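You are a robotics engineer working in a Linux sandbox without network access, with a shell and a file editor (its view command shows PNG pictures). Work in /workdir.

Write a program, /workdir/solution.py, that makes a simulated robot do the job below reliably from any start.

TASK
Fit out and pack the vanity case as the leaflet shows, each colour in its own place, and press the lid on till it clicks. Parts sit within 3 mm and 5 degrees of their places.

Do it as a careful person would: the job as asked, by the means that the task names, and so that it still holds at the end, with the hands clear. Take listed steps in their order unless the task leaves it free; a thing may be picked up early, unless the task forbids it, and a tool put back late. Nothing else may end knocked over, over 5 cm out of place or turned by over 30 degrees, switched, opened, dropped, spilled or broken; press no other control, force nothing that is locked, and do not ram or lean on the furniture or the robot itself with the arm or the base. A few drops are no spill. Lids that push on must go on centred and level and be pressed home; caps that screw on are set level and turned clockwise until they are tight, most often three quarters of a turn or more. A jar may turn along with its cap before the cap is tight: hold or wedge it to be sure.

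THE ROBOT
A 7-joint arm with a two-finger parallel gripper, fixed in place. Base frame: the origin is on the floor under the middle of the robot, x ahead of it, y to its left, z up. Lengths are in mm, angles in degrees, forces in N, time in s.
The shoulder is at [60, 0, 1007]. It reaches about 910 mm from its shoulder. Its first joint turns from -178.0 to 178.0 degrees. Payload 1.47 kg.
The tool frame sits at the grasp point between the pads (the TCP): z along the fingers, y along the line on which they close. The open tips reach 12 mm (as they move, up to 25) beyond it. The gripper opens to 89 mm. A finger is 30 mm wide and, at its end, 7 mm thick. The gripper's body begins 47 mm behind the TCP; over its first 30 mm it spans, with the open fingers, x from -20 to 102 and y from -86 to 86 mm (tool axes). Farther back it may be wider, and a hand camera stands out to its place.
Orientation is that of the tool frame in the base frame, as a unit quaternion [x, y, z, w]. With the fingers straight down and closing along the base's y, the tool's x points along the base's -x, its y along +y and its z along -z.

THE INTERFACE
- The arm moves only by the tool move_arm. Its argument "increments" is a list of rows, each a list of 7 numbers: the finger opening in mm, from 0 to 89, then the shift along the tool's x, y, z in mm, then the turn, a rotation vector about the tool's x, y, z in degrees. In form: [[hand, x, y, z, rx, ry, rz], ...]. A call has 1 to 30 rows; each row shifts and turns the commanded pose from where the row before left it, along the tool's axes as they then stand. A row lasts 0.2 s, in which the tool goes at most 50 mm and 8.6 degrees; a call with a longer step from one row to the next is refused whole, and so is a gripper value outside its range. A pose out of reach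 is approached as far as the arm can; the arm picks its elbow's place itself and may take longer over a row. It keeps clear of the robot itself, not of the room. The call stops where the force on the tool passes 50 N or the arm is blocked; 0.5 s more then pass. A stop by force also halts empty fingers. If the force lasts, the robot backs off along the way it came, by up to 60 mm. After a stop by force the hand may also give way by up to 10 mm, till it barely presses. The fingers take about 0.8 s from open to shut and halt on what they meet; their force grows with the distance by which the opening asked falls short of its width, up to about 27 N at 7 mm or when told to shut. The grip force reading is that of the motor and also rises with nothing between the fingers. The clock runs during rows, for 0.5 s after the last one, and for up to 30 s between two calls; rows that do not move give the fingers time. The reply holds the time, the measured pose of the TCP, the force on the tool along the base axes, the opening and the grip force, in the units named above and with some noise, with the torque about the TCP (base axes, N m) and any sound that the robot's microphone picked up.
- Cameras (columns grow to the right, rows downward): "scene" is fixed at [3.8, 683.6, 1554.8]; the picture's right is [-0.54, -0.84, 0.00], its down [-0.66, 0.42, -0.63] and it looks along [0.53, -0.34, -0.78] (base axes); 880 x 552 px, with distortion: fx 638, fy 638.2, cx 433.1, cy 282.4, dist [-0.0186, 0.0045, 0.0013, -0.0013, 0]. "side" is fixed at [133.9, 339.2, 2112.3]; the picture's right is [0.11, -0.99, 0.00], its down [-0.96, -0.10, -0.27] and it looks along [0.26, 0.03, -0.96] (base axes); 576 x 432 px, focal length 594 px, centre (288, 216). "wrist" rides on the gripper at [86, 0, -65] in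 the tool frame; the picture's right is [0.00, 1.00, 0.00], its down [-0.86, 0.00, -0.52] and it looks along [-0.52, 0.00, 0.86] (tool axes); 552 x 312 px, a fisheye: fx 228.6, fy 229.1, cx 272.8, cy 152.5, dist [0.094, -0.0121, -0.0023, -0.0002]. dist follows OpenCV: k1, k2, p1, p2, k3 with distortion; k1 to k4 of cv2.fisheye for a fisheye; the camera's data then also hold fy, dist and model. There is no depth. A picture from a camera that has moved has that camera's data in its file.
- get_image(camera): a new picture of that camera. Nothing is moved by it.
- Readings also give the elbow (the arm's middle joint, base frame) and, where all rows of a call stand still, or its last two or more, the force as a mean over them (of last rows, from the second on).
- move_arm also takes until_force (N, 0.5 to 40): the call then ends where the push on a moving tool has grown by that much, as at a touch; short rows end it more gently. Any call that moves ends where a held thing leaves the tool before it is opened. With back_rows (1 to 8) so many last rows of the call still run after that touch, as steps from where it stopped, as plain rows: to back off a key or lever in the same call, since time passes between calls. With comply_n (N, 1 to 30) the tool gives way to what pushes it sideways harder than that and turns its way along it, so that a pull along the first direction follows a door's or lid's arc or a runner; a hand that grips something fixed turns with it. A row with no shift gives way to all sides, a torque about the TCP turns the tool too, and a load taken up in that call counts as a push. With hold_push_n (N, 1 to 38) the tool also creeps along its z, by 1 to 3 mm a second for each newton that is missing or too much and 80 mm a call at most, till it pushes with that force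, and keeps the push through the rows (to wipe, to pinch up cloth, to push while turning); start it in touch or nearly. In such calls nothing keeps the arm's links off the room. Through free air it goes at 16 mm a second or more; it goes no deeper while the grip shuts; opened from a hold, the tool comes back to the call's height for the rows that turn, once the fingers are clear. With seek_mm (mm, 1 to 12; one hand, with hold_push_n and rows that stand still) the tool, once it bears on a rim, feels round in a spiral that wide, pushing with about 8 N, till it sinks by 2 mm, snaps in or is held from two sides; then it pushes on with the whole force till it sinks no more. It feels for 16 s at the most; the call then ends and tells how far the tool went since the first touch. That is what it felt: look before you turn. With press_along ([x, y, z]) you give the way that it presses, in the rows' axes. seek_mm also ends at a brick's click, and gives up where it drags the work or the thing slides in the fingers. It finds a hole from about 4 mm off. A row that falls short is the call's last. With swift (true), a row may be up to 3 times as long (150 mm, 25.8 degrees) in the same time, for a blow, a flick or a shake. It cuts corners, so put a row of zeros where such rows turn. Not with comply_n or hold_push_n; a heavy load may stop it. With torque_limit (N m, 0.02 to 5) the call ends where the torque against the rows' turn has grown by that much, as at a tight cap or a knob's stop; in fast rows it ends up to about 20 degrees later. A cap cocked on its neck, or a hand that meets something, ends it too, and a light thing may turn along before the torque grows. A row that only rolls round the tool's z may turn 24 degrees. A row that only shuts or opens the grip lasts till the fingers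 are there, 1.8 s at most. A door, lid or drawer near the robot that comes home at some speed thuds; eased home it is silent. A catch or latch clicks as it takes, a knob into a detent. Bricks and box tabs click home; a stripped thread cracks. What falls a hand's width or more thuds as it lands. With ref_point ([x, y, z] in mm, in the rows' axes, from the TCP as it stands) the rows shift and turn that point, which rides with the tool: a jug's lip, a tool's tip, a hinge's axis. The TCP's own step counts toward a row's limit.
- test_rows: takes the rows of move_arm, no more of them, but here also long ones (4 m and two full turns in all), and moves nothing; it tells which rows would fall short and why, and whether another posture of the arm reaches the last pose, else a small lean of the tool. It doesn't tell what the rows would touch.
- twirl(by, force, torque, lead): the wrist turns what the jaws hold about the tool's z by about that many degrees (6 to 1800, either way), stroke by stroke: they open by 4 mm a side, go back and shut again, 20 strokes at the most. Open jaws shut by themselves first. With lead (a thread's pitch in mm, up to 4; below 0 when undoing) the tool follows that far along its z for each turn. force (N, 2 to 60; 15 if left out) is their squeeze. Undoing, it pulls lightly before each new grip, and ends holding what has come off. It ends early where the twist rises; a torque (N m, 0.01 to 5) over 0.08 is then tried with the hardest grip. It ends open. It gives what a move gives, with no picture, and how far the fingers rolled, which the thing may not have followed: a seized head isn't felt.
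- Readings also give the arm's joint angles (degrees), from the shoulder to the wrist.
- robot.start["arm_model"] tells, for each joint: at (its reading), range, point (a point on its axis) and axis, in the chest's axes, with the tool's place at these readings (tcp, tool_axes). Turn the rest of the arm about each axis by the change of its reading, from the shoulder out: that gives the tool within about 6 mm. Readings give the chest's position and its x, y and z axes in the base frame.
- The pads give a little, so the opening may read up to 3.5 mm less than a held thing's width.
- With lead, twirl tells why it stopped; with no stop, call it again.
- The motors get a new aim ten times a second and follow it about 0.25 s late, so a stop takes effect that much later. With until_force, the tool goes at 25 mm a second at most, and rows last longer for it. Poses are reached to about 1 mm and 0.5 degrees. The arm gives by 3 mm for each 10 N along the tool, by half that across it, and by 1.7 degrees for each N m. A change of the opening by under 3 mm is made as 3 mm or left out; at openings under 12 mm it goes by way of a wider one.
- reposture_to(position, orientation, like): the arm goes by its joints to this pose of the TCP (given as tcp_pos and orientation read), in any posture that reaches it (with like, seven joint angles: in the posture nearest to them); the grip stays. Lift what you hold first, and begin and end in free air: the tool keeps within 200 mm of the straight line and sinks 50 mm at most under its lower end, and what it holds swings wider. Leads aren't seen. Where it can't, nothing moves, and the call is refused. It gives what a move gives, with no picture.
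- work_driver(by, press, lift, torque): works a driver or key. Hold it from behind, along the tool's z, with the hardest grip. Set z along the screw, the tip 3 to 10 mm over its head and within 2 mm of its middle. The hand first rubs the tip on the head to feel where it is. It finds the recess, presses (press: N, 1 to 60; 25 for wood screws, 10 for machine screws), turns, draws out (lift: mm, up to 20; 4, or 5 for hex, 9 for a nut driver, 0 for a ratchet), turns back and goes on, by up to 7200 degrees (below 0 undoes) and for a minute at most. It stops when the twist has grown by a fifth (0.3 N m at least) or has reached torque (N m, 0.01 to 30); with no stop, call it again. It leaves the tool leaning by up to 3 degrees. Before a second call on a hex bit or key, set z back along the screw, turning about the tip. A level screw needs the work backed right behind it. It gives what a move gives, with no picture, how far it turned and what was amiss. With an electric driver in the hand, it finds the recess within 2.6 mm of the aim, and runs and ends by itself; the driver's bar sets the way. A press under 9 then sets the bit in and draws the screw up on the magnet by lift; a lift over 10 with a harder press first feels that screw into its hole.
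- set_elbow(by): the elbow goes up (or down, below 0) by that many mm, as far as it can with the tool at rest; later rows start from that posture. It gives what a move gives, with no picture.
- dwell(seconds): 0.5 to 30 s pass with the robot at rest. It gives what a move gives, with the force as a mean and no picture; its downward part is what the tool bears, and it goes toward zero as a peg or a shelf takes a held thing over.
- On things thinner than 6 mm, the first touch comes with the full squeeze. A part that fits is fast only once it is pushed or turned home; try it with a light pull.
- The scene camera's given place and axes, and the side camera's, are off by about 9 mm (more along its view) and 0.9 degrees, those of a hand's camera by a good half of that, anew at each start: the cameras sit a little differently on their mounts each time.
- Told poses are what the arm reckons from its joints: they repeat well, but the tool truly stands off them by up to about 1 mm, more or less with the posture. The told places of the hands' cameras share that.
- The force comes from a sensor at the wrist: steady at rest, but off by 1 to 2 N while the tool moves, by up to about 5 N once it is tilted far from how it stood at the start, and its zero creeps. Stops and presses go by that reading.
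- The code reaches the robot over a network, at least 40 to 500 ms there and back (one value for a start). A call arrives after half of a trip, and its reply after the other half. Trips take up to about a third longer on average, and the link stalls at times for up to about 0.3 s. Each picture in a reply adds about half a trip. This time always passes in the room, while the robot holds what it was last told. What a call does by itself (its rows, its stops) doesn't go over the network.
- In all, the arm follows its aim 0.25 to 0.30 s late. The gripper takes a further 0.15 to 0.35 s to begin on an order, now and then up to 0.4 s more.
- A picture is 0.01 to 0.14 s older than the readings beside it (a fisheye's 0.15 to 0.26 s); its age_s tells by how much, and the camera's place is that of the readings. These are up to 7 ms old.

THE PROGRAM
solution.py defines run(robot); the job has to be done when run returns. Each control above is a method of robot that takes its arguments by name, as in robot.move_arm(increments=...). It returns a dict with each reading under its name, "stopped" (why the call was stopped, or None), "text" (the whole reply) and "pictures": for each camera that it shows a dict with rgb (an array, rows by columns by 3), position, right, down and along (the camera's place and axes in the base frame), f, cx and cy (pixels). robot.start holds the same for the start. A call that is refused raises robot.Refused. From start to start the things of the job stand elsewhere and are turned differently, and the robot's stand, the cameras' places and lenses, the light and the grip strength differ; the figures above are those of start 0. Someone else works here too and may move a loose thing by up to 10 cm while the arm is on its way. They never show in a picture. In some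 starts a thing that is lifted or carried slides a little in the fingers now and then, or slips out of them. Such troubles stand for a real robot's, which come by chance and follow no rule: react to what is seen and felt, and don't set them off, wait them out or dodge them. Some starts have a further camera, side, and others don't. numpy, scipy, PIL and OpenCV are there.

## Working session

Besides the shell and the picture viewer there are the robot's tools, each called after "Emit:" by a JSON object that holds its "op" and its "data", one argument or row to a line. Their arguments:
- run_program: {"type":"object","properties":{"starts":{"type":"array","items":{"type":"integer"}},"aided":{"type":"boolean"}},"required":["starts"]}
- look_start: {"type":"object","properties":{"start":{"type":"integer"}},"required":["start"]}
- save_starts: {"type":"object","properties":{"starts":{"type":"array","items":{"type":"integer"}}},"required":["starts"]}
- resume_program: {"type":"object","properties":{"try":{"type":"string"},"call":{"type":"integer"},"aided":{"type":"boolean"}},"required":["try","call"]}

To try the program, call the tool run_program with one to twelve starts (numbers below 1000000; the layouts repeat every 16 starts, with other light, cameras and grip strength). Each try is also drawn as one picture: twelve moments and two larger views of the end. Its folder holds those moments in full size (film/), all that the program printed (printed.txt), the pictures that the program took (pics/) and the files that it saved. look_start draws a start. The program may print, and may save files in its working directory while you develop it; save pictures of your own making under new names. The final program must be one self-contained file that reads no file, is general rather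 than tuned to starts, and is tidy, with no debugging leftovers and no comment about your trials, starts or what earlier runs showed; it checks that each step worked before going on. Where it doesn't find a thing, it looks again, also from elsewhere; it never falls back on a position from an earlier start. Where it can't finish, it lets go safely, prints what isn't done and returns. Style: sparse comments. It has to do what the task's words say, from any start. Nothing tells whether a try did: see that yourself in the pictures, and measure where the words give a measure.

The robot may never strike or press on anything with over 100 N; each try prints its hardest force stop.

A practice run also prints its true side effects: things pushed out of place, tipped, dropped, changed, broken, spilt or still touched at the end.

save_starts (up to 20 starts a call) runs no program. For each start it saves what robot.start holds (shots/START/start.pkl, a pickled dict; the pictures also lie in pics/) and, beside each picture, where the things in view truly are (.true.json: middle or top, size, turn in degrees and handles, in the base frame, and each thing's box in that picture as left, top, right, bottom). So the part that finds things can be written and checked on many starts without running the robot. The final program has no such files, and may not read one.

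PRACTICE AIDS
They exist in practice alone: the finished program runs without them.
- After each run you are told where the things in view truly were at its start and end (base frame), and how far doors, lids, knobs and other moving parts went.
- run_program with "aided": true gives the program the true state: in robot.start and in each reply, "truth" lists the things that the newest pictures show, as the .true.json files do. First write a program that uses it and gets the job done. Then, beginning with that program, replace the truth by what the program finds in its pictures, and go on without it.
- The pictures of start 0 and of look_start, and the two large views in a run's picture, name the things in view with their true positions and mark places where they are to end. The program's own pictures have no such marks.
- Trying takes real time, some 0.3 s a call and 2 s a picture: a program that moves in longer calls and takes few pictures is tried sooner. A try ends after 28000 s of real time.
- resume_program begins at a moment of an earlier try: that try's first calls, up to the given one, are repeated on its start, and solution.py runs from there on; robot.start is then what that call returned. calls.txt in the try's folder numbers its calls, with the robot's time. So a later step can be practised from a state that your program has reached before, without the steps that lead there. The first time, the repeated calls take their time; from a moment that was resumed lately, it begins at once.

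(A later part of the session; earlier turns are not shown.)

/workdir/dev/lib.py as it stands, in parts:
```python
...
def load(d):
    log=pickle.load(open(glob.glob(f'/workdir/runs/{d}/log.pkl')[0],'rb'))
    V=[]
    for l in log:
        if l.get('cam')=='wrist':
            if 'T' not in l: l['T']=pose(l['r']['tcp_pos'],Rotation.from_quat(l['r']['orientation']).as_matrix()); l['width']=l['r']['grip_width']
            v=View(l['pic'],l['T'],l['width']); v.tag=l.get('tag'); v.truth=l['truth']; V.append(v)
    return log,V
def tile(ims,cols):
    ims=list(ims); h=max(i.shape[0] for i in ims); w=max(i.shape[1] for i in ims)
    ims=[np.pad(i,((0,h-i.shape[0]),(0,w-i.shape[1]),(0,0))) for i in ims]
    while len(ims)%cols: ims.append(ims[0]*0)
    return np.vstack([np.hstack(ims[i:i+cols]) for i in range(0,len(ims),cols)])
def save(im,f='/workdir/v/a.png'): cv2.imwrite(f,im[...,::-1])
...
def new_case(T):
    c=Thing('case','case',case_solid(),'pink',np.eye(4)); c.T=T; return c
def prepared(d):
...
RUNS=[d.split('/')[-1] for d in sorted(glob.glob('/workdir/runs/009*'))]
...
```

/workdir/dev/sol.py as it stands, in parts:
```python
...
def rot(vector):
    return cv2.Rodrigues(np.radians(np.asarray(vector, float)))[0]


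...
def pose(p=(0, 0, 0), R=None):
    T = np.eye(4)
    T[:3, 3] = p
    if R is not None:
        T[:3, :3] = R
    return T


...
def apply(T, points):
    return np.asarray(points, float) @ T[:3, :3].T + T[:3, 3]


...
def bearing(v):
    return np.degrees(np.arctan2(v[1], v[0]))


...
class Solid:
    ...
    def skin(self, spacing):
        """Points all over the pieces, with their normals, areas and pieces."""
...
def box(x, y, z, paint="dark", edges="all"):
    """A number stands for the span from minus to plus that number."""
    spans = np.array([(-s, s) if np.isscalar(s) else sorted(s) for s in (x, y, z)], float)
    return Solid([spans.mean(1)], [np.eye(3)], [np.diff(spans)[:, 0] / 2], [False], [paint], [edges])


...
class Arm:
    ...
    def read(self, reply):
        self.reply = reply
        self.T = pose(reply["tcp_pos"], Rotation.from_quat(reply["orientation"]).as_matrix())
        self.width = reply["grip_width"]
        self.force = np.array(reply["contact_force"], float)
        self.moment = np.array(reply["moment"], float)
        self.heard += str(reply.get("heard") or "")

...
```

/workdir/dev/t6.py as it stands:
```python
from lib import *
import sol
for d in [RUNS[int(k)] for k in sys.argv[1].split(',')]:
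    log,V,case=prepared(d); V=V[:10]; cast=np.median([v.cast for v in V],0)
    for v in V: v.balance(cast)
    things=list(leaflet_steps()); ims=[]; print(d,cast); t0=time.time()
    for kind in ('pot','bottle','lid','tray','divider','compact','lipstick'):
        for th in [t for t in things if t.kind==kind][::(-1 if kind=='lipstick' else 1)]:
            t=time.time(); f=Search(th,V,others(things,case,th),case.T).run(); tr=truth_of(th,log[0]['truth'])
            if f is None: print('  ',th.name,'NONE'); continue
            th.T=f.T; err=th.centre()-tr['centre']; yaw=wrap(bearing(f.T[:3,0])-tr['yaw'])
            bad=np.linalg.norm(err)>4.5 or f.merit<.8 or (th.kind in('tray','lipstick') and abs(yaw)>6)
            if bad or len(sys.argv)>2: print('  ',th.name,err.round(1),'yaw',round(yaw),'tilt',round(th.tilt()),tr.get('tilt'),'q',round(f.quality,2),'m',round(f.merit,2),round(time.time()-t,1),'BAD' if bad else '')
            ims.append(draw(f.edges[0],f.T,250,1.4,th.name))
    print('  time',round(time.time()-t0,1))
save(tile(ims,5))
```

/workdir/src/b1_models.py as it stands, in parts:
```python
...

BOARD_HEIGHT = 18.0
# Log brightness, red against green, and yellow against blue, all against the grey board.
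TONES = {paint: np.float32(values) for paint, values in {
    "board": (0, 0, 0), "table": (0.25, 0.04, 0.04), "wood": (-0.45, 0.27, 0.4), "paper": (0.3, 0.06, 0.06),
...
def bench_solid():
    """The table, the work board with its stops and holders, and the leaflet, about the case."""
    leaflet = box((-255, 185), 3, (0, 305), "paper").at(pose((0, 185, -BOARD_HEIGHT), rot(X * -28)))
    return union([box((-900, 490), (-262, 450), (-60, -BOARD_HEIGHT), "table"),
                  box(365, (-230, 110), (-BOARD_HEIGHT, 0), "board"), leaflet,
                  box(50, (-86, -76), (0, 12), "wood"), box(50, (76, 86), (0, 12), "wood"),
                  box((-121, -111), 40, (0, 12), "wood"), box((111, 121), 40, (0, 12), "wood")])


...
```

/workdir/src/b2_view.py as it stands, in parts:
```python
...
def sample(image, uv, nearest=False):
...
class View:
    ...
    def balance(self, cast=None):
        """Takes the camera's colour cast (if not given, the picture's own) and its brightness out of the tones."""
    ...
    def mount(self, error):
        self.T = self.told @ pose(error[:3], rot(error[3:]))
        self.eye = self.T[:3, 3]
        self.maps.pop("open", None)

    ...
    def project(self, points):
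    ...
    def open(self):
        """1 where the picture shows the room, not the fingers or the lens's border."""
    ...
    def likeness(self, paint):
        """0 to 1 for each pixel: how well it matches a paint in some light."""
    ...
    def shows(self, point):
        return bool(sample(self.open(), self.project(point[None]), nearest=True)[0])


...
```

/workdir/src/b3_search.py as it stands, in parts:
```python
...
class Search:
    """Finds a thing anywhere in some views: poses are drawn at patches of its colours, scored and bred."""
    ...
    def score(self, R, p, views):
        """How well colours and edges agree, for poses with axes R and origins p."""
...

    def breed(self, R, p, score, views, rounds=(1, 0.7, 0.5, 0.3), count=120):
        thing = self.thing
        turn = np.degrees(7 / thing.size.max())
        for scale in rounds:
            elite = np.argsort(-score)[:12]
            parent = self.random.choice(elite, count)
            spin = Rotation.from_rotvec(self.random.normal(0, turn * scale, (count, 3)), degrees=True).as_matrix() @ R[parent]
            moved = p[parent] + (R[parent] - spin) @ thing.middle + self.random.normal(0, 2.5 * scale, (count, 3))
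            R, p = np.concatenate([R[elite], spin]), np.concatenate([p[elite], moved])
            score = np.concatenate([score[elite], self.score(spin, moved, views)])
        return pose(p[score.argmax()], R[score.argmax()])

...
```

```bash
cd /workdir && tail -n +81 v/all.txt | grep -v "divider\|work board" | cut -c1-150; ls runs
```

```text
   silver square lipstick     [245  37] 768.0 -175.0   
   bronzer compact            [ 320 -125] 760.0 -139.0 TILT 28 [733.0, 786.0] 
   vanity case lid            [252 145] 793.0 0.0   
5 [370.1, 129.4, 1093.1] [0.001, 1.0, -0.001, 0.0] ['scene', 'wrist', 'side'] [-234.7  531.  1378.8] LD [443.0, 160.0, 778.0] -45.0 [0.0, -0.0, 1006.9
   red mini polish bottle     [-123  -89] 785.0 84.0   
   purple mini polish bottle  [ -16 -105] 785.0 76.0   
   teal mini polish bottle    [-228   23] 785.0 83.0   
   green travel pot           [-195  -65] 782.0 0.0   
   blue travel pot            [-153   -4] 782.0 172.0   
   yellow travel pot          [-265  -66] 782.0 0.0   
   lift-out tray              [-252  144] 775.0 0.0   
   black square lipstick      [ 170 -116] 766.0 106.0 TILT 27 [740.0, 793.0] 
   orange square lipstick     [215  24] 768.0 2.0   
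   silver square lipstick     [235 -78] 768.0 119.0   
   bronzer compact            [ 322 -108] 766.0 -23.0   
   vanity case lid            [310 141] 793.0 8.0   
   vanity case                [  0 120] 793.0 0.0   
6 [37.9, 414.0, 1053.9] [0.0, 1.0, 0.0, 0.0] ['scene', 'wrist', 'side'] [ 591.  -489.2 1576.8] LD [372.0, 230.0, 778.0] -45.0 [-0.0, -0.1, 1006.8]
   red mini polish bottle     [-374 -124] 767.0 -47.0  [740.0, 794.0] 
   purple mini polish bottle  [-293  -91] 785.0 -122.0   
   teal mini polish bottle    [-262   -1] 785.0 -151.0   
   green travel pot           [-132  -84] 782.0 -1.0   
   blue travel pot            [-411  -53] 759.0 -91.0 TILT 88 [732.0, 787.0] 
   yellow travel pot          [-13 -95] 782.0 27.0   
   lift-out tray              [-252  145] 775.0 0.0   
   black square lipstick      [ 76 -99] 768.0 -100.0   
   orange square lipstick     [250  -1] 768.0 110.0   
   silver square lipstick     [ 377 -138] 750.0 -179.0 TILT 90 [740.0, 760.0] 
   bronzer compact            [328 -10] 766.0 -115.0   
   vanity case lid            [344 193] 789.0 -88.0 TILT 6 [740.0, 837.0] 
7 [412.5, 39.0, 1019.3] [0.001, 1.0, 0.0, 0.0] ['scene', 'wrist', 'side'] [-220.9  428.4 1384.6] LD [549.0, 195.0, 778.0] -45.0 [-0.0, -0.0, 1007.0]
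   red mini polish bottle     [ -41 -126] 767.0 166.0  [740.0, 794.0] 
   purple mini polish bottle  [-260  -16] 785.0 179.0   
   teal mini polish bottle    [-363   29] 785.0 -40.0   
   green travel pot           [-138    1] 782.0 179.0   
   blue travel pot            [-404  -93] 760.0 -88.0 TILT 88 [731.0, 789.0] 
   yellow travel pot          [-194  -65] 782.0 -24.0   
   lift-out tray              [-252  145] 775.0 0.0   
   black square lipstick      [ 247 -141] 750.0 -180.0 TILT 90 [740.0, 760.0] 
   orange square lipstick     [ 375 -108] 764.0 5.0 TILT 23 [740.0, 788.0] 
   silver square lipstick     [233  19] 768.0 154.0   
   bronzer compact            [363 -35] 766.0 32.0   
   vanity case lid            [252 144] 793.0 0.0   
8 [94.6, 457.7, 1118.7] [0.0, 1.0, 0.0, 0.0] ['scene', 'wrist', 'side'] [  47.4  535.4 1705.7] LD [549.0, 266.0, 778.0] -45.0 [-0.0, 0.1, 1007.1]
   red mini polish bottle     [-283   41] 785.0 -150.0   
   purple mini polish bottle  [-170  223] 785.0 -31.0   
   teal mini polish bottle    [-142  -81] 785.0 -105.0   
   green travel pot           [-195  -65] 782.0 0.0   
   blue travel pot            [-407 -103] 759.0 -92.0 TILT 88 [730.0, 789.0] 
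   yellow travel pot          [-352    0] 782.0 151.0   
   lift-out tray              [-319  146] 775.0 -179.0   
   black square lipstick      [317  38] 768.0 172.0   
   orange square lipstick     [330 -49] 768.0 -8.0   
   silver square lipstick     [177  83] 768.0 52.0   
   bronzer compact            [ 226 -105] 766.0 141.0   
   vanity case lid            [311 184] 790.0 87.0 TILT 7 [740.0, 840.0] 
9 [490.1, 47.0, 1014.7] [0.001, 1.0, 0.0, 0.0] ['scene', 'wrist', 'side'] [-177.2  308.1 1503.3] LD [549.0, 195.0, 778.0] -45.0 [-0.1, -0.1, 1007.0]
   red mini polish bottle     [-112  -80] 785.0 109.0   
   purple mini polish bottle  [ -6 -95] 785.0 -90.0   
   teal mini polish bottle    [-249 -107] 785.0 -131.0   
   green travel pot           [-409   -4] 759.0 -89.0 TILT 88 [736.0, 783.0] 
   blue travel pot            [-412  -98] 759.0 91.0 TILT 88 [730.0, 789.0] 
   yellow travel pot          [-208    6] 782.0 55.0   
   lift-out tray              [-252  145] 775.0 0.0   
   black square lipstick      [ 192 -100] 768.0 94.0   
   orange square lipstick     [ 321 -143] 750.0 3.0 TILT 90 [740.0, 760.0] 
   silver square lipstick     [228  14] 768.0 179.0   
   bronzer compact            [  81 -103] 766.0 35.0   
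   vanity case lid            [252 144] 793.0 0.0   
10 [399.2, 180.3, 1059.8] [0.0, 1.0, 0.002, 0.0] ['scene', 'wrist', 'side'] [ 979.7 -424.5 1404.7] LD [549.0, 266.0, 778.0] -45.0 [0.0, 0.1, 1006.9]
   red mini polish bottle     [-191  160] 785.0 76.0   
   purple mini polish bottle  [-139  -96] 785.0 -131.0   
   teal mini polish bottle    [-335   10] 785.0 0.0   
   green travel pot           [-204  -48] 782.0 44.0   
   blue travel pot            [-193   93] 782.0 144.0   
   yellow travel pot          [-285 -108] 782.0 -19.0   
   lift-out tray              [-328  163] 775.0 -93.0   
   black square lipstick      [166  21] 768.0 172.0   
   orange square lipstick     [ 342 -105] 768.0 -21.0   
   silver square lipstick     [ 142 -144] 750.0 178.0 TILT 90 [740.0, 760.0] 
   bronzer compact            [248 -77] 766.0 -87.0   
   vanity case lid            [252 144] 793.0 0.0   
11 [81.9, 507.6, 1073.0] [0.0, 1.0, 0.0, 0.0] ['scene', 'wrist', 'side'] [ 546.8 -790.7 1619.3] LD [513.0, 301.0, 778.0] -45.0 [0.0, -0.0, 1007.0]
   red mini polish bottle     [ -30 -109] 785.0 14.0   
   purple mini polish bottle  [-233   30] 785.0 165.0   
   teal mini polish bottle    [-331  -72] 785.0 -147.0   
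   green travel pot           [-328   -6] 782.0 31.0   
   blue travel pot            [-88 -83] 782.0 -146.0   
   yellow travel pot          [-223  -56] 782.0 -51.0   
   lift-out tray              [-252  146] 775.0 0.0   
   black square lipstick      [ 358 -107] 768.0 -4.0   
   orange square lipstick     [ 28 -93] 768.0 96.0   
   silver square lipstick     [ 138 -131] 750.0 179.0 TILT 90 [740.0, 760.0] 
   bronzer compact            [218 -16] 766.0 41.0   
   vanity case lid            [327 152] 793.0 173.0   
12 [371.6, 276.3, 1106.5] [-0.002, 1.0, 0.0, 0.001] ['scene', 'wrist', 'side'] [ 782.  -624.5 1884.8] LD [584.0, 230.0, 778.0] -45.0 [-0.1, -0.1, 1007
   red mini polish bottle     [ -69 -103] 785.0 161.0   
   purple mini polish bottle  [-195   35] 785.0 -40.0   
   teal mini polish bottle    [-320    2] 785.0 51.0   
   green travel pot           [-254   -8] 782.0 100.0   
   blue travel pot            [-335  -65] 782.0 0.0   
   yellow travel pot          [-219 -102] 782.0 -45.0   
   lift-out tray              [-279  151] 775.0 -5.0   
   black square lipstick      [ 151 -103] 768.0 -150.0   
   orange square lipstick     [363  17] 768.0 26.0   
   silver square lipstick     [239 -66] 768.0 132.0   
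   bronzer compact            [  50 -125] 760.0 164.0 TILT 27 [736.0, 783.0] 
   vanity case lid            [252 146] 793.0 0.0   
13 [107.7, 482.3, 1109.4] [0.0, 1.0, -0.001, 0.0] ['scene', 'wrist', 'side'] [ 658.2 -348.3 1682.2] LD [407.0, 195.0, 778.0] -45.0 [-0.0, 0.1, 1007.0]
   red mini polish bottle     [-206  -86] 785.0 -178.0   
   purple mini polish bottle  [-195   31] 785.0 34.0   
   teal mini polish bottle    [-269  -37] 785.0 -9.0   
   green travel pot           [ -96 -102] 782.0 -83.0   
   blue travel pot            [-412  -78] 759.0 -80.0 TILT 88 [736.0, 783.0] 
   yellow travel pot          [-253   25] 782.0 89.0   
   lift-out tray              [-252  146] 775.0 0.0   
   black square lipstick      [ 140 -116] 766.0 107.0 TILT 27 [740.0, 792.0] 
   orange square lipstick     [ -8 -91] 768.0 -94.0   
   silver square lipstick     [184  62] 768.0 80.0   
   bronzer compact            [337 -43] 766.0 133.0   
   vanity case lid            [372 103] 792.0 178.0 TILT 9 [740.0, 845.0] 
   ?? {'name': 'purple pyjama shorts', 'centre': [144.0, 760.0, 773.0], 'corners': [[109.0, 874.0, 741.0], [26.0, 747.0, 774.0], [223.0, 629.0, 742.0]
14 [379.4, 98.1, 1070.8] [0.0, 1.0, 0.0, 0.0] ['scene', 'wrist', 'side'] [ 325.1 -520.  1423.2] LD [407.0, 266.0, 778.0] -45.0 [0.0, 0.0, 1006.9]
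   red mini polish bottle     [-211  123] 785.0 48.0   
   purple mini polish bottle  [-176  193] 785.0 153.0   
   teal mini polish bottle    [-334   11] 785.0 0.0   
   green travel pot           [-146   50] 782.0 168.0   
   blue travel pot            [-254  -98] 782.0 -111.0   
   yellow travel pot          [-122  -98] 782.0 -170.0   
   lift-out tray              [-346  155] 775.0 85.0   
   black square lipstick      [ 173 -106] 768.0 -60.0   
   orange square lipstick     [171  68] 768.0 133.0   
   silver square lipstick     [175 195] 768.0 -48.0   
   bronzer compact            [347   6] 766.0 -88.0   
   vanity case lid            [349 174] 789.0 92.0 TILT 7 [740.0, 837.0] 
15 [436.6, 307.3, 1017.8] [0.0, 1.0, 0.0, 0.0] ['scene', 'wrist', 'side'] [ 527.8 -588.6 1865.3] LD [549.0, 336.0, 778.0] -45.0 [-0.0, 0.1, 1007.1]
   red mini polish bottle     [-265   11] 785.0 0.0   
   purple mini polish bottle  [-169   29] 785.0 6.0   
   teal mini polish bottle    [-245  -66] 785.0 52.0   
   green travel pot           [ -94 -100] 782.0 -107.0   
   blue travel pot            [-174  -85] 782.0 -178.0   
   yellow travel pot          [-414  -67] 759.0 92.0 TILT 88 [730.0, 789.0] 
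   lift-out tray              [-297  151] 775.0 -168.0   
   black square lipstick      [ 23 -98] 768.0 133.0   
   orange square lipstick     [228 -89] 768.0 -25.0   
   silver square lipstick     [ 139 -105] 768.0 163.0   
   bronzer compact            [379 -45] 760.0 57.0 TILT 28 [734.0, 785.0] 
   vanity case lid            [250  93] 793.0 -5.0   
002_start5
003_start0
004_start5
005_start5
006_start5
007_start5
008_start13
008_start4
008_start5
008_start7
009_start16
009_start17
009_start19
009_start20
009_start21
009_start22
009_start23
009_start24
010_start0
```

View /workdir/start0/pics/000_scene.png

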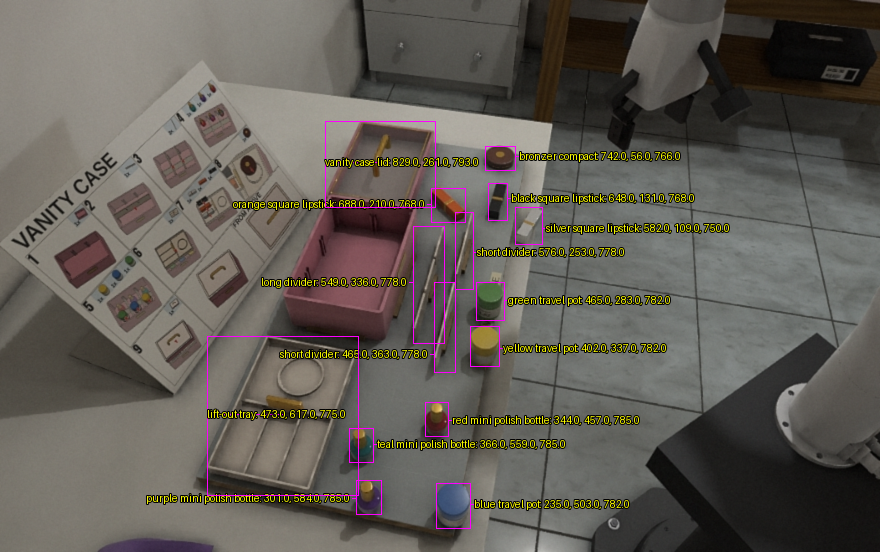

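```bash
cd /workdir && export OMP_NUM_THREADS=1 && cat > dev/t7.py <<'E'
from lib import *
log,V,case=prepared(RUNS[int(sys.argv[1])])
save(tile([np.clip(v.rgb*1.3,0,255).astype(np.uint8) for v in V[:10]],3))
E
python3 dev/t7.py 3; (python3 dev/t6.py 0,1,2,3 > /tmp/a.txt &) ; python3 dev/t6.py 4,5,6,7; sleep 5; cat /tmp/a.txt; python3 dev/t7.py 3
```

```text
009_start21 [0.1  0.14]
   long divider [ -0.1 -58.5   1.2] yaw 0 tilt 2 0 q 0.63 m 1.2 1.1 BAD
   left short divider [109.1 -56.1   0.7] yaw 0 tilt 6 0 q 0.7 m 1.36 0.9 BAD
   right short divider [-31.2  81.9   0.8] yaw 0 tilt 11 0 q 0.72 m 1.41 0.9 BAD
   silver lipstick [58.1 87.6 -1.8] yaw -116 tilt 5 0 q 0.38 m 0.83 1.2 BAD
  time 14.3
009_start22 [0.1  0.18]
   long divider [ -6.7 -48.1   1.6] yaw 0 tilt 1 0 q 0.72 m 1.3 1.4 BAD
   right short divider [-0.7 56.5  1.5] yaw 0 tilt 5 0 q 0.86 m 1.48 1.9 BAD
  time 15.5
009_start23 [0.06 0.14]
   long divider [ -0.1 -58.1   1.5] yaw 0 tilt 1 0 q 0.73 m 1.32 1.3 BAD
   right short divider [-2.9 53.   1.4] yaw 0 tilt 8 0 q 0.87 m 1.53 1.3 BAD
  time 15.5
009_start24 [0.05 0.1 ]
   long divider [  1.2 -56.7   0.3] yaw 0 tilt 1 0 q 0.7 m 1.29 1.5 BAD
   right short divider [-13.9  74.3   0.2] yaw 0 tilt 6 0 q 0.8 m 1.44 1.4 BAD
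  time 15.0
009_start16 [-0.01  0.04]
   long divider [ -9.4 -50.3   0.8] yaw 0 tilt 5 0 q 0.61 m 1.17 1.6 BAD
   left short divider [ 109.5 -111.2    0.5] yaw 180 tilt 3 0 q 0.73 m 1.37 1.1 BAD
   right short divider [-51.1 107.3  -0.2] yaw 0 tilt 3 0 q 0.7 m 1.29 1.1 BAD
  time 16.2
009_start17 [0.05 0.06]
   long divider [ -7.8 -48.6   2.4] yaw 0 tilt 2 0 q 0.58 m 1.17 1.4 BAD
   right short divider [-51.9 108.3   2.2] yaw 0 tilt 1 0 q 0.74 m 1.38 0.9 BAD
  time 16.0
009_start19 [0.09 0.11]
   long divider [ -9.7 -47.3   2. ] yaw 0 tilt 0 0 q 0.7 m 1.29 1.3 BAD
   right short divider [-1.6 54.5  1.8] yaw 0 tilt 5 0 q 0.64 m 1.27 1.4 BAD
  time 15.4
009_start20 [0.05 0.12]
   long divider [ -6.2 -49.5   0.2] yaw 0 tilt 1 0 q 0.72 m 1.34 1.4 BAD
   right short divider [-28.5  90.    0.8] yaw -180 tilt 9 0 q 0.81 m 1.47 1.4 BAD
  time 17.6
```

View /workdir/v/a.png

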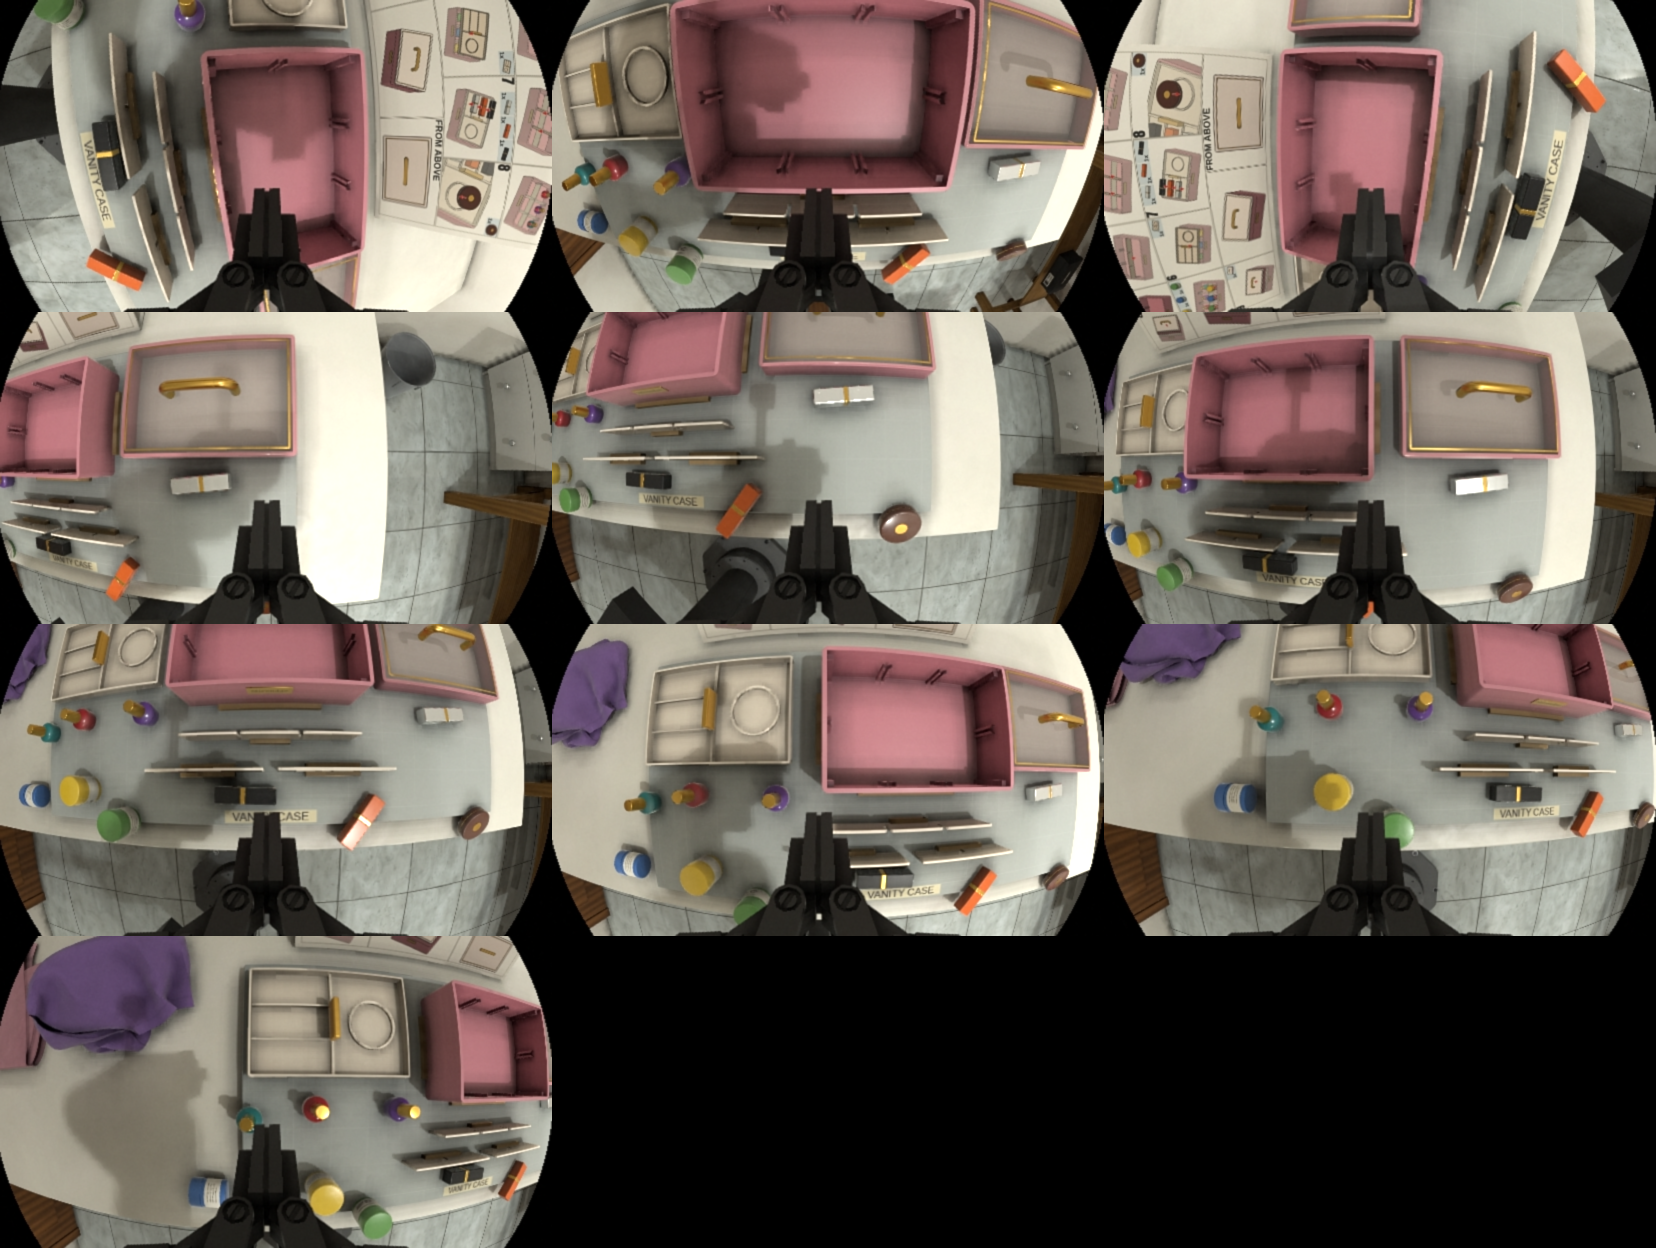

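```bash
cd /workdir && export OMP_NUM_THREADS=1 && cat > dev/t8.py <<'E'
from lib import *
log,V,case=prepared(RUNS[int(sys.argv[1])])
ims=[]
z=float(sys.argv[2])
for v in [V[i] for i in map(int,sys.argv[3].split(','))]:
    us,vs=np.meshgrid(np.arange(-160,160,0.2),np.arange(-60,-200,-0.2))
    P=apply(case.T,np.dstack([us,vs,us*0+z]))
    im=np.clip(sample(v.rgb,v.project(P))*1.8,0,255).astype(np.uint8).copy()
    for u in range(-160,160,20): cv2.putText(im,str(u),(int((u+160)*5),12),0,0.4,(255,255,0)); cv2.line(im,(int((u+160)*5),0),(int((u+160)*5),20),(255,255,0))
    for w in range(-60,-200,-10): cv2.putText(im,str(w),(0,int((-60-w)*5)),0,0.4,(255,255,0)); cv2.line(im,(0,int((-60-w)*5)),(50,int((-60-w)*5)),(255,255,0))
    ims.append(im)
save(tile(ims,1))
E
python3 dev/t8.py 1 10 6,2
```

```text
(no output)
```

View /workdir/v/a.png

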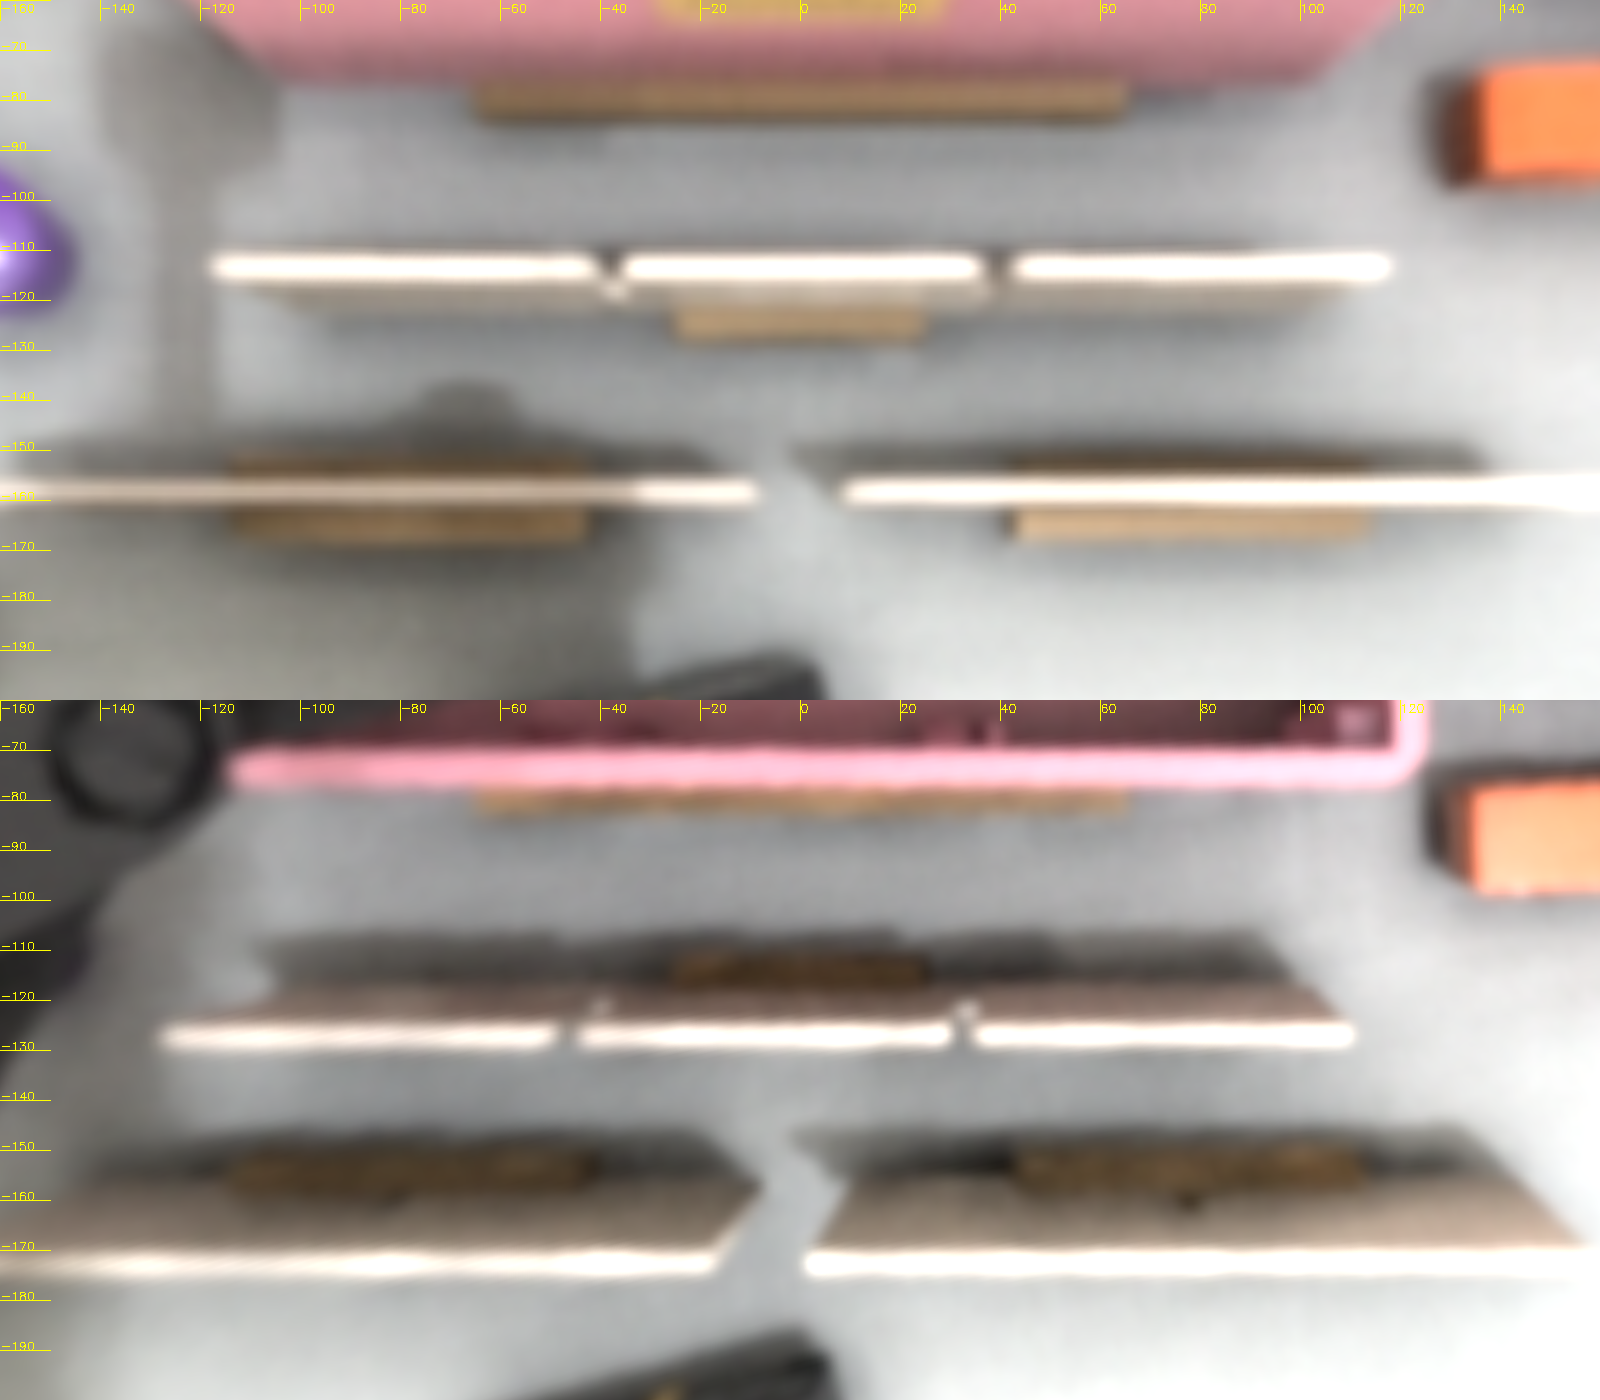

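```bash
cd /workdir && export OMP_NUM_THREADS=1 && python3 - <<'E'
import re
p='src/b1_models.py'; s=open(p).read()
s=s.replace('''BOARD_HEIGHT = 18.0
''','''BOARD_HEIGHT = 18.0
HOLDERS = {"long": (0, -120, 25), "left": (-78, -160, 35), "right": (78, -160, 35)}
''')
s=s.replace('''                  box(50, (-86, -76), (0, 12), "wood"), box(50, (76, 86), (0, 12), "wood"),
                  box((-121, -111), 40, (0, 12), "wood"), box((111, 121), 40, (0, 12), "wood")])''','''                  *(box(66, (s * 76, s * 84), (0, 10), "wood") + box((s * 111, s * 119), 45, (0, 10), "wood") for s in (-1, 1)),
                  *(box((x - half, x + half), (y + s * 2, y + s * 8), (0, 10), "wood")
                    for x, y, half in HOLDERS.values() for s in (-1, 1))])''')
open(p,'w').write(s)
p='src/b3_search.py'; s=open(p).read()
s=s.replace('''    def breed(self, R, p, score, views, rounds=(1, 0.7, 0.5, 0.3), count=120):
        thing = self.thing
        turn = np.degrees(7 / thing.size.max())
''','''    def breed(self, R, p, score, views, rounds=(1, 0.7, 0.5, 0.3), count=120):
        thing = self.thing
        turn = np.degrees(7 / thing.size.max()) * (Z if thing.kind == "case" else 1)
''')
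s=s.replace('''self.random.normal(0, turn * scale, (count, 3))''','''self.random.normal(0, scale, (count, 3)) * turn''')
s+='''

def guess_case(case, views):
    """Rough poses for the case at the large pink patches of some views, the likeliest first."""
    search, guesses = Search(case, views, None, None), []
    for view in views:
        mask = cv2.morphologyEx(np.uint8(view.likeness("pink") > 0.3) & view.open(), cv2.MORPH_OPEN, np.ones((7, 7)))
        _, labels, stats, _ = cv2.connectedComponentsWithStats(mask)
        for k in np.argsort(-stats[1:, 4])[:3] + 1:
            if stats[k, 4] < 500:
                continue
            pixels = np.argwhere(labels == k)[:, ::-1]
            count = 1500
            rays = view.rays(pixels[search.random.integers(len(pixels), size=(count, 3))].mean(1))
            level = search.random.uniform(*WORK_HEIGHTS, count)
            p = view.eye + rays * ((level + 40 - view.eye[2]) / np.minimum(rays[:, 2], -0.1))[:, None] - 40 * Z
            R = Rotation.from_euler("Z", search.random.uniform(0, 180, (count, 1)), degrees=True).as_matrix()
            seeing = [v for v in views if v is view or v.shows(np.median(p, axis=0))]
            T = search.breed(R, p, search.score(R, p, seeing), seeing, (4, 4, 3, 2, 2, 1, 1, 0.5), 200)
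            guesses.append((search.score(T[None, :3, :3], T[None, :3, 3], seeing)[0], T))
    return sorted(guesses, key=lambda guess: -guess[0])
'''
open(p,'w').write(s)
p='src/b1_models.py'; s=open(p).read()
s=s.replace('''BOARD_HEIGHT = 18.0
''','''WORK_HEIGHTS = (700, 820)
BOARD_HEIGHT = 18.0
''')
open(p,'w').write(s)
E
cat > dev/t9.py <<'E'
from lib import *
import json
S=[]
for i in range(16):
    st=pickle.load(open(f'/workdir/shots/{i}/start.pkl','rb'))
    tr=[t for f in glob.glob(f'/workdir/shots/{i}/pics/*.true.json') for t in (lambda j: j if isinstance(j,list) else j['things'])(json.load(open(f)))]
    ld=[t for t in tr if 'long div' in t['name']][0]
    S.append((i,st['pictures'],pose(st['tcp_pos'],Rotation.from_quat(st['orientation']).as_matrix()),pose([ld['centre'][0], ld['centre'][1], 758], rot(Z*ld['yaw'])) @ pose([0,120,0])))
for d in RUNS:
    l=pickle.load(open(f'/workdir/runs/{d}/log.pkl','rb'))[0]; S.append((d,l['pics'],l['T'],l['C']))
for i,pics,T,C in S:
    V=[View(p,*( (T,89) if k=='wrist' else ())) for k,p in pics.items() if k!='side' or len(sys.argv)>1]
    t=time.time(); g=guess_case(new_case(None),V)
    print(i,[(round(s,2),(G[:3,3]-C[:3,3]).round().tolist(),round((bearing(G[:3,0])+45+90)%180-90)) for s,G in g[:3]],round(time.time()-t,1))
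E
python3 dev/t9.py
```

```text
0 [(np.float64(1.33), [-10.0, 13.0, -4.0], 0), (np.float64(1.33), [-9.0, 13.0, -5.0], 0), (np.float64(0.96), [182.0, -143.0, -42.0], 1)] 0.9
1 [(np.float64(1.15), [1587.0, -1374.0, -54.0], 80), (np.float64(1.09), [-2.0, 1.0, -0.0], 0), (np.float64(1.09), [-5.0, 1.0, 1.0], 1)] 1.0
2 [(np.float64(1.43), [-44.0, 14.0, -8.0], 0), (np.float64(1.19), [155.0, -139.0, -53.0], 1), (np.float64(0.99), [24.0, -1.0, -18.0], 4)] 0.9
3 [(np.float64(1.34), [-9.0, 11.0, 5.0], 0), (np.float64(1.34), [-8.0, 11.0, 5.0], 0), (np.float64(1.17), [190.0, -161.0, -22.0], 1)] 0.9
4 [(np.float64(1.17), [1713.0, -1525.0, -41.0], 55), (np.float64(1.12), [21.0, -0.0, -25.0], 3), (np.float64(1.12), [21.0, -0.0, -24.0], 2)] 0.9
5 [(np.float64(1.23), [-9.0, -5.0, -1.0], 0), (np.float64(1.23), [-10.0, -5.0, 0.0], 0), (np.float64(0.76), [419.0, 657.0, -61.0], 89)] 1.0
6 [(np.float64(1.23), [1.0, 6.0, 5.0], 1), (np.float64(1.23), [2.0, 6.0, 4.0], 0), (np.float64(1.11), [-575.0, 803.0, -55.0], -89)] 1.0
7 [(np.float64(1.18), [4.0, 7.0, -8.0], -2), (np.float64(1.17), [3.0, 7.0, -7.0], -2), (np.float64(1.04), [188.0, -160.0, -34.0], 1)] 1.4
8 [(np.float64(1.42), [-12.0, -10.0, -4.0], -1), (np.float64(1.41), [-13.0, -9.0, -3.0], -1), (np.float64(1.03), [-568.0, 588.0, -37.0], -3)] 1.4
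9 [(np.float64(1.32), [10.0, -15.0, 0.0], 0), (np.float64(1.32), [10.0, -15.0, 1.0], 0), (np.float64(0.98), [185.0, -166.0, -32.0], 0)] 1.3
10 [(np.float64(1.26), [-4.0, 7.0, -5.0], 0), (np.float64(1.25), [-2.0, 7.0, -6.0], 0), (np.float64(1.17), [196.0, -150.0, -49.0], -1)] 1.1
11 [(np.float64(1.22), [270.0, -190.0, -51.0], -7), (np.float64(1.19), [5.0, 12.0, -12.0], 1), (np.float64(1.19), [4.0, 12.0, -13.0], 1)] 0.9
12 [(np.float64(1.24), [-8.0, 0.0, -4.0], 1), (np.float64(1.23), [-8.0, -1.0, -4.0], 0), (np.float64(1.03), [202.0, -162.0, -54.0], 0)] 0.8
13 [(np.float64(1.31), [-7.0, -0.0, 6.0], -1), (np.float64(1.31), [-7.0, 0.0, 6.0], -1), (np.float64(0.87), [-564.0, 701.0, -40.0], 20)] 1.0
14 [(np.float64(1.21), [-3.0, -9.0, 5.0], 0), (np.float64(1.2), [-3.0, -7.0, 3.0], 0), (np.float64(1.08), [-567.0, 792.0, -59.0], 90)] 1.0
15 [(np.float64(1.18), [20.0, 19.0, -15.0], 0), (np.float64(1.18), [19.0, 19.0, -16.0], 0), (np.float64(1.02), [-561.0, 774.0, -60.0], -89)] 0.9
009_start16 [(np.float64(1.28), [7.0, 13.0, -9.0], -1), (np.float64(1.28), [6.0, 12.0, -10.0], -2), (np.float64(1.1), [210.0, -152.0, -50.0], 0)] 0.9
009_start17 [(np.float64(1.32), [-0.0, 4.0, -3.0], 1), (np.float64(1.31), [-2.0, 5.0, -2.0], 0), (np.float64(1.08), [196.0, -154.0, -46.0], 0)] 0.8
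009_start19 [(np.float64(1.46), [6.0, -3.0, -2.0], -1), (np.float64(1.46), [6.0, -3.0, -2.0], -1), (np.float64(1.28), [199.0, -157.0, -50.0], -1)] 0.6
009_start20 [(np.float64(1.31), [1.0, -6.0, 4.0], 0), (np.float64(1.31), [1.0, -5.0, 4.0], 0), (np.float64(1.21), [210.0, -164.0, -18.0], 0)] 0.9
009_start21 [(np.float64(1.38), [-12.0, -10.0, -1.0], 0), (np.float64(1.38), [-14.0, -11.0, 1.0], 0), (np.float64(1.02), [213.0, -210.0, -36.0], 7)] 1.1
009_start22 [(np.float64(1.27), [21.0, -13.0, 0.0], 0), (np.float64(1.27), [29.0, -17.0, -6.0], -1), (np.float64(1.25), [-7.0, -2087.0, 47.0], -30)] 1.0
009_start23 [(np.float64(1.2), [200.0, -148.0, -24.0], -1), (np.float64(1.2), [7.0, -6.0, -12.0], 0), (np.float64(1.2), [6.0, -6.0, -12.0], 0)] 0.7
009_start24 [(np.float64(1.25), [-10.0, -5.0, 2.0], 0), (np.float64(1.25), [-10.0, -6.0, 2.0], 0), (np.float64(0.9), [255.0, -183.0, -32.0], 84)] 1.2
```

```bash
cd /workdir && export OMP_NUM_THREADS=1 && python3 - <<'E'
p='src/b3_search.py'; s=open(p).read()
s=s.replace('''            guesses.append((search.score(T[None, :3, :3], T[None, :3, 3], seeing)[0], T))
''','''            filled = sample(mask, view.project(apply(T, box(95, 60, (69, 70)).skin(15)[0])), nearest=True).mean()
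            guesses.append((filled * search.score(T[None, :3, :3], T[None, :3, 3], seeing)[0], T))
''')
open(p,'w').write(s)
E
sed -i 's/round(s,2)/round(float(s),2)/' dev/t9.py; python3 dev/t9.py | cut -c1-150
cat > dev/t10.py <<'E'
from lib import *
for d in RUNS[:4]:
    log,V,case=prepared(d)
    for v in [V[i] for i in (1,3,5,7)]:
        v.mount(np.zeros(6)); v.balance()
        g=guess_case(new_case(None),[v])
        print([(round(float(s),2),(G[:3,3]-case.T[:3,3]).round().tolist(),round((bearing(G[:3,0])+45+90)%180-90)) for s,G in g[:3]])
E
python3 dev/t10.py
```

```text
0 [(1.17, [-9.0, 13.0, -5.0], 0), (1.12, [-10.0, 13.0, -4.0], 0), (0.03, [172.0, 399.0, 62.0], -1)] 0.9
1 [(1.03, [-5.0, 1.0, 1.0], 1), (0.95, [-2.0, 1.0, -0.0], 0), (0.81, [1587.0, -1374.0, -54.0], 80)] 0.8
2 [(1.41, [-44.0, 14.0, -8.0], 0), (0.91, [-620.0, 705.0, -27.0], 90), (0.49, [24.0, -1.0, -18.0], 4)] 0.8
3 [(1.34, [-8.0, 11.0, 5.0], 0), (1.16, [-9.0, 11.0, 5.0], 0), (0.91, [-615.0, 843.0, -71.0], -86)] 0.7
4 [(1.04, [21.0, -0.0, -24.0], 2), (0.91, [21.0, -0.0, -25.0], 3), (0.1, [477.0, 343.0, -65.0], -44)] 0.6
5 [(1.2, [-10.0, -5.0, 0.0], 0), (1.08, [-9.0, -5.0, -1.0], 0), (0.51, [419.0, 657.0, -61.0], 89)] 0.8
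6 [(1.23, [1.0, 6.0, 5.0], 1), (1.15, [2.0, 6.0, 4.0], 0), (1.11, [-575.0, 803.0, -55.0], -89)] 0.8
7 [(1.03, [4.0, 7.0, -8.0], -2), (0.61, [3.0, 7.0, -7.0], -2), (0.33, [66.0, -13.0, -56.0], 3)] 1.0
8 [(1.35, [-13.0, -9.0, -3.0], -1), (1.29, [-12.0, -10.0, -4.0], -1), (0.9, [-568.0, 588.0, -37.0], -3)] 0.9
9 [(1.19, [10.0, -15.0, 1.0], 0), (0.89, [10.0, -15.0, 0.0], 0), (0.09, [185.0, -166.0, -32.0], 0)] 0.9
10 [(1.26, [-4.0, 7.0, -5.0], 0), (0.9, [-631.0, 774.0, -59.0], 84), (0.75, [-2.0, 7.0, -6.0], 0)] 0.9
11 [(1.19, [5.0, 12.0, -12.0], 1), (1.07, [4.0, 12.0, -13.0], 1), (0.89, [-576.0, 752.0, -58.0], 86)] 0.9
12 [(1.24, [-8.0, 0.0, -4.0], 1), (1.17, [-8.0, -1.0, -4.0], 0), (0.57, [-546.0, 867.0, -74.0], -23)] 0.8
13 [(1.31, [-7.0, -0.0, 6.0], -1), (0.87, [-564.0, 701.0, -40.0], 20), (0.55, [-7.0, 0.0, 6.0], -1)] 0.8
14 [(1.19, [-3.0, -7.0, 3.0], 0), (1.1, [-3.0, -9.0, 5.0], 0), (1.08, [-567.0, 792.0, -59.0], 90)] 1.0
15 [(1.18, [20.0, 19.0, -15.0], 0), (1.02, [-561.0, 774.0, -60.0], -89), (0.78, [19.0, 19.0, -16.0], 0)] 1.0
009_start16 [(1.28, [6.0, 12.0, -10.0], -2), (1.26, [7.0, 13.0, -9.0], -1), (1.01, [-602.0, 842.0, -74.0], -89)] 1.0
009_start17 [(1.17, [-0.0, 4.0, -3.0], 1), (1.04, [-2.0, 5.0, -2.0], 0), (0.05, [189.0, 337.0, 41.0], -8)] 1.0
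009_start19 [(1.46, [6.0, -3.0, -2.0], -1), (1.33, [6.0, -3.0, -2.0], -1), (0.93, [-566.0, 748.0, -45.0], 76)] 0.7
009_start20 [(1.31, [1.0, -5.0, 4.0], 0), (1.2, [1.0, -6.0, 4.0], 0), (1.12, [-588.0, 761.0, -55.0], 79)] 0.7
009_start21 [(1.38, [-12.0, -10.0, -1.0], 0), (1.19, [-14.0, -11.0, 1.0], 0), (0.09, [136.0, -122.0, -5.0], -84)] 1.0
009_start22 [(1.12, [21.0, -13.0, 0.0], 0), (1.01, [29.0, -17.0, -6.0], -1), (0.57, [-7.0, -2087.0, 47.0], -30)] 1.0
009_start23 [(1.16, [7.0, -6.0, -12.0], 0), (0.92, [6.0, -6.0, -12.0], 0), (0.04, [200.0, -148.0, -24.0], -1)] 0.9
009_start24 [(1.25, [-10.0, -5.0, 2.0], 0), (1.17, [-10.0, -6.0, 2.0], 0), (0.26, [348.0, 617.0, -34.0], 87)] 1.4
[(1.1, [-55.0, 51.0, -58.0], -89)]
[(1.09, [-6.0, 0.0, -6.0], 0), (0.36, [107.0, -80.0, -41.0], 2), (0.04, [233.0, -157.0, 47.0], -90)]
[(1.61, [-4.0, -1.0, -3.0], 1), (0.35, [109.0, -75.0, -45.0], 3)]
[(1.41, [-3.0, -0.0, -2.0], 0), (0.26, [144.0, -112.0, -35.0], 3)]
[(1.21, [3.0, -1.0, -3.0], 0)]
[(1.1, [3.0, 0.0, -6.0], 1), (0.44, [109.0, -148.0, 45.0], -1), (0.07, [239.0, -158.0, 43.0], 90)]
[(1.61, [4.0, -0.0, -4.0], 0), (0.36, [112.0, -76.0, -38.0], 2)]
[(1.34, [4.0, -0.0, -3.0], 0)]
[(1.05, [-51.0, 57.0, -51.0], 90)]
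[(1.01, [-1.0, 3.0, -1.0], -1), (0.6, [62.0, -101.0, 48.0], -1), (0.06, [236.0, -157.0, 46.0], 90)]
[(1.61, [0.0, 0.0, -0.0], 0)]
[(1.4, [-2.0, -2.0, -0.0], -1), (0.23, [142.0, -113.0, -37.0], 1)]
[(1.11, [-3.0, 2.0, 3.0], -1)]
[(0.95, [-5.0, 4.0, 1.0], 0), (0.34, [87.0, -138.0, 79.0], 1), (0.02, [232.0, -155.0, 51.0], -90)]
[(1.59, [-4.0, 2.0, 3.0], 0)]
[(1.4, [-4.0, 2.0, 2.0], 0), (0.23, [141.0, -108.0, -35.0], 1)]
```

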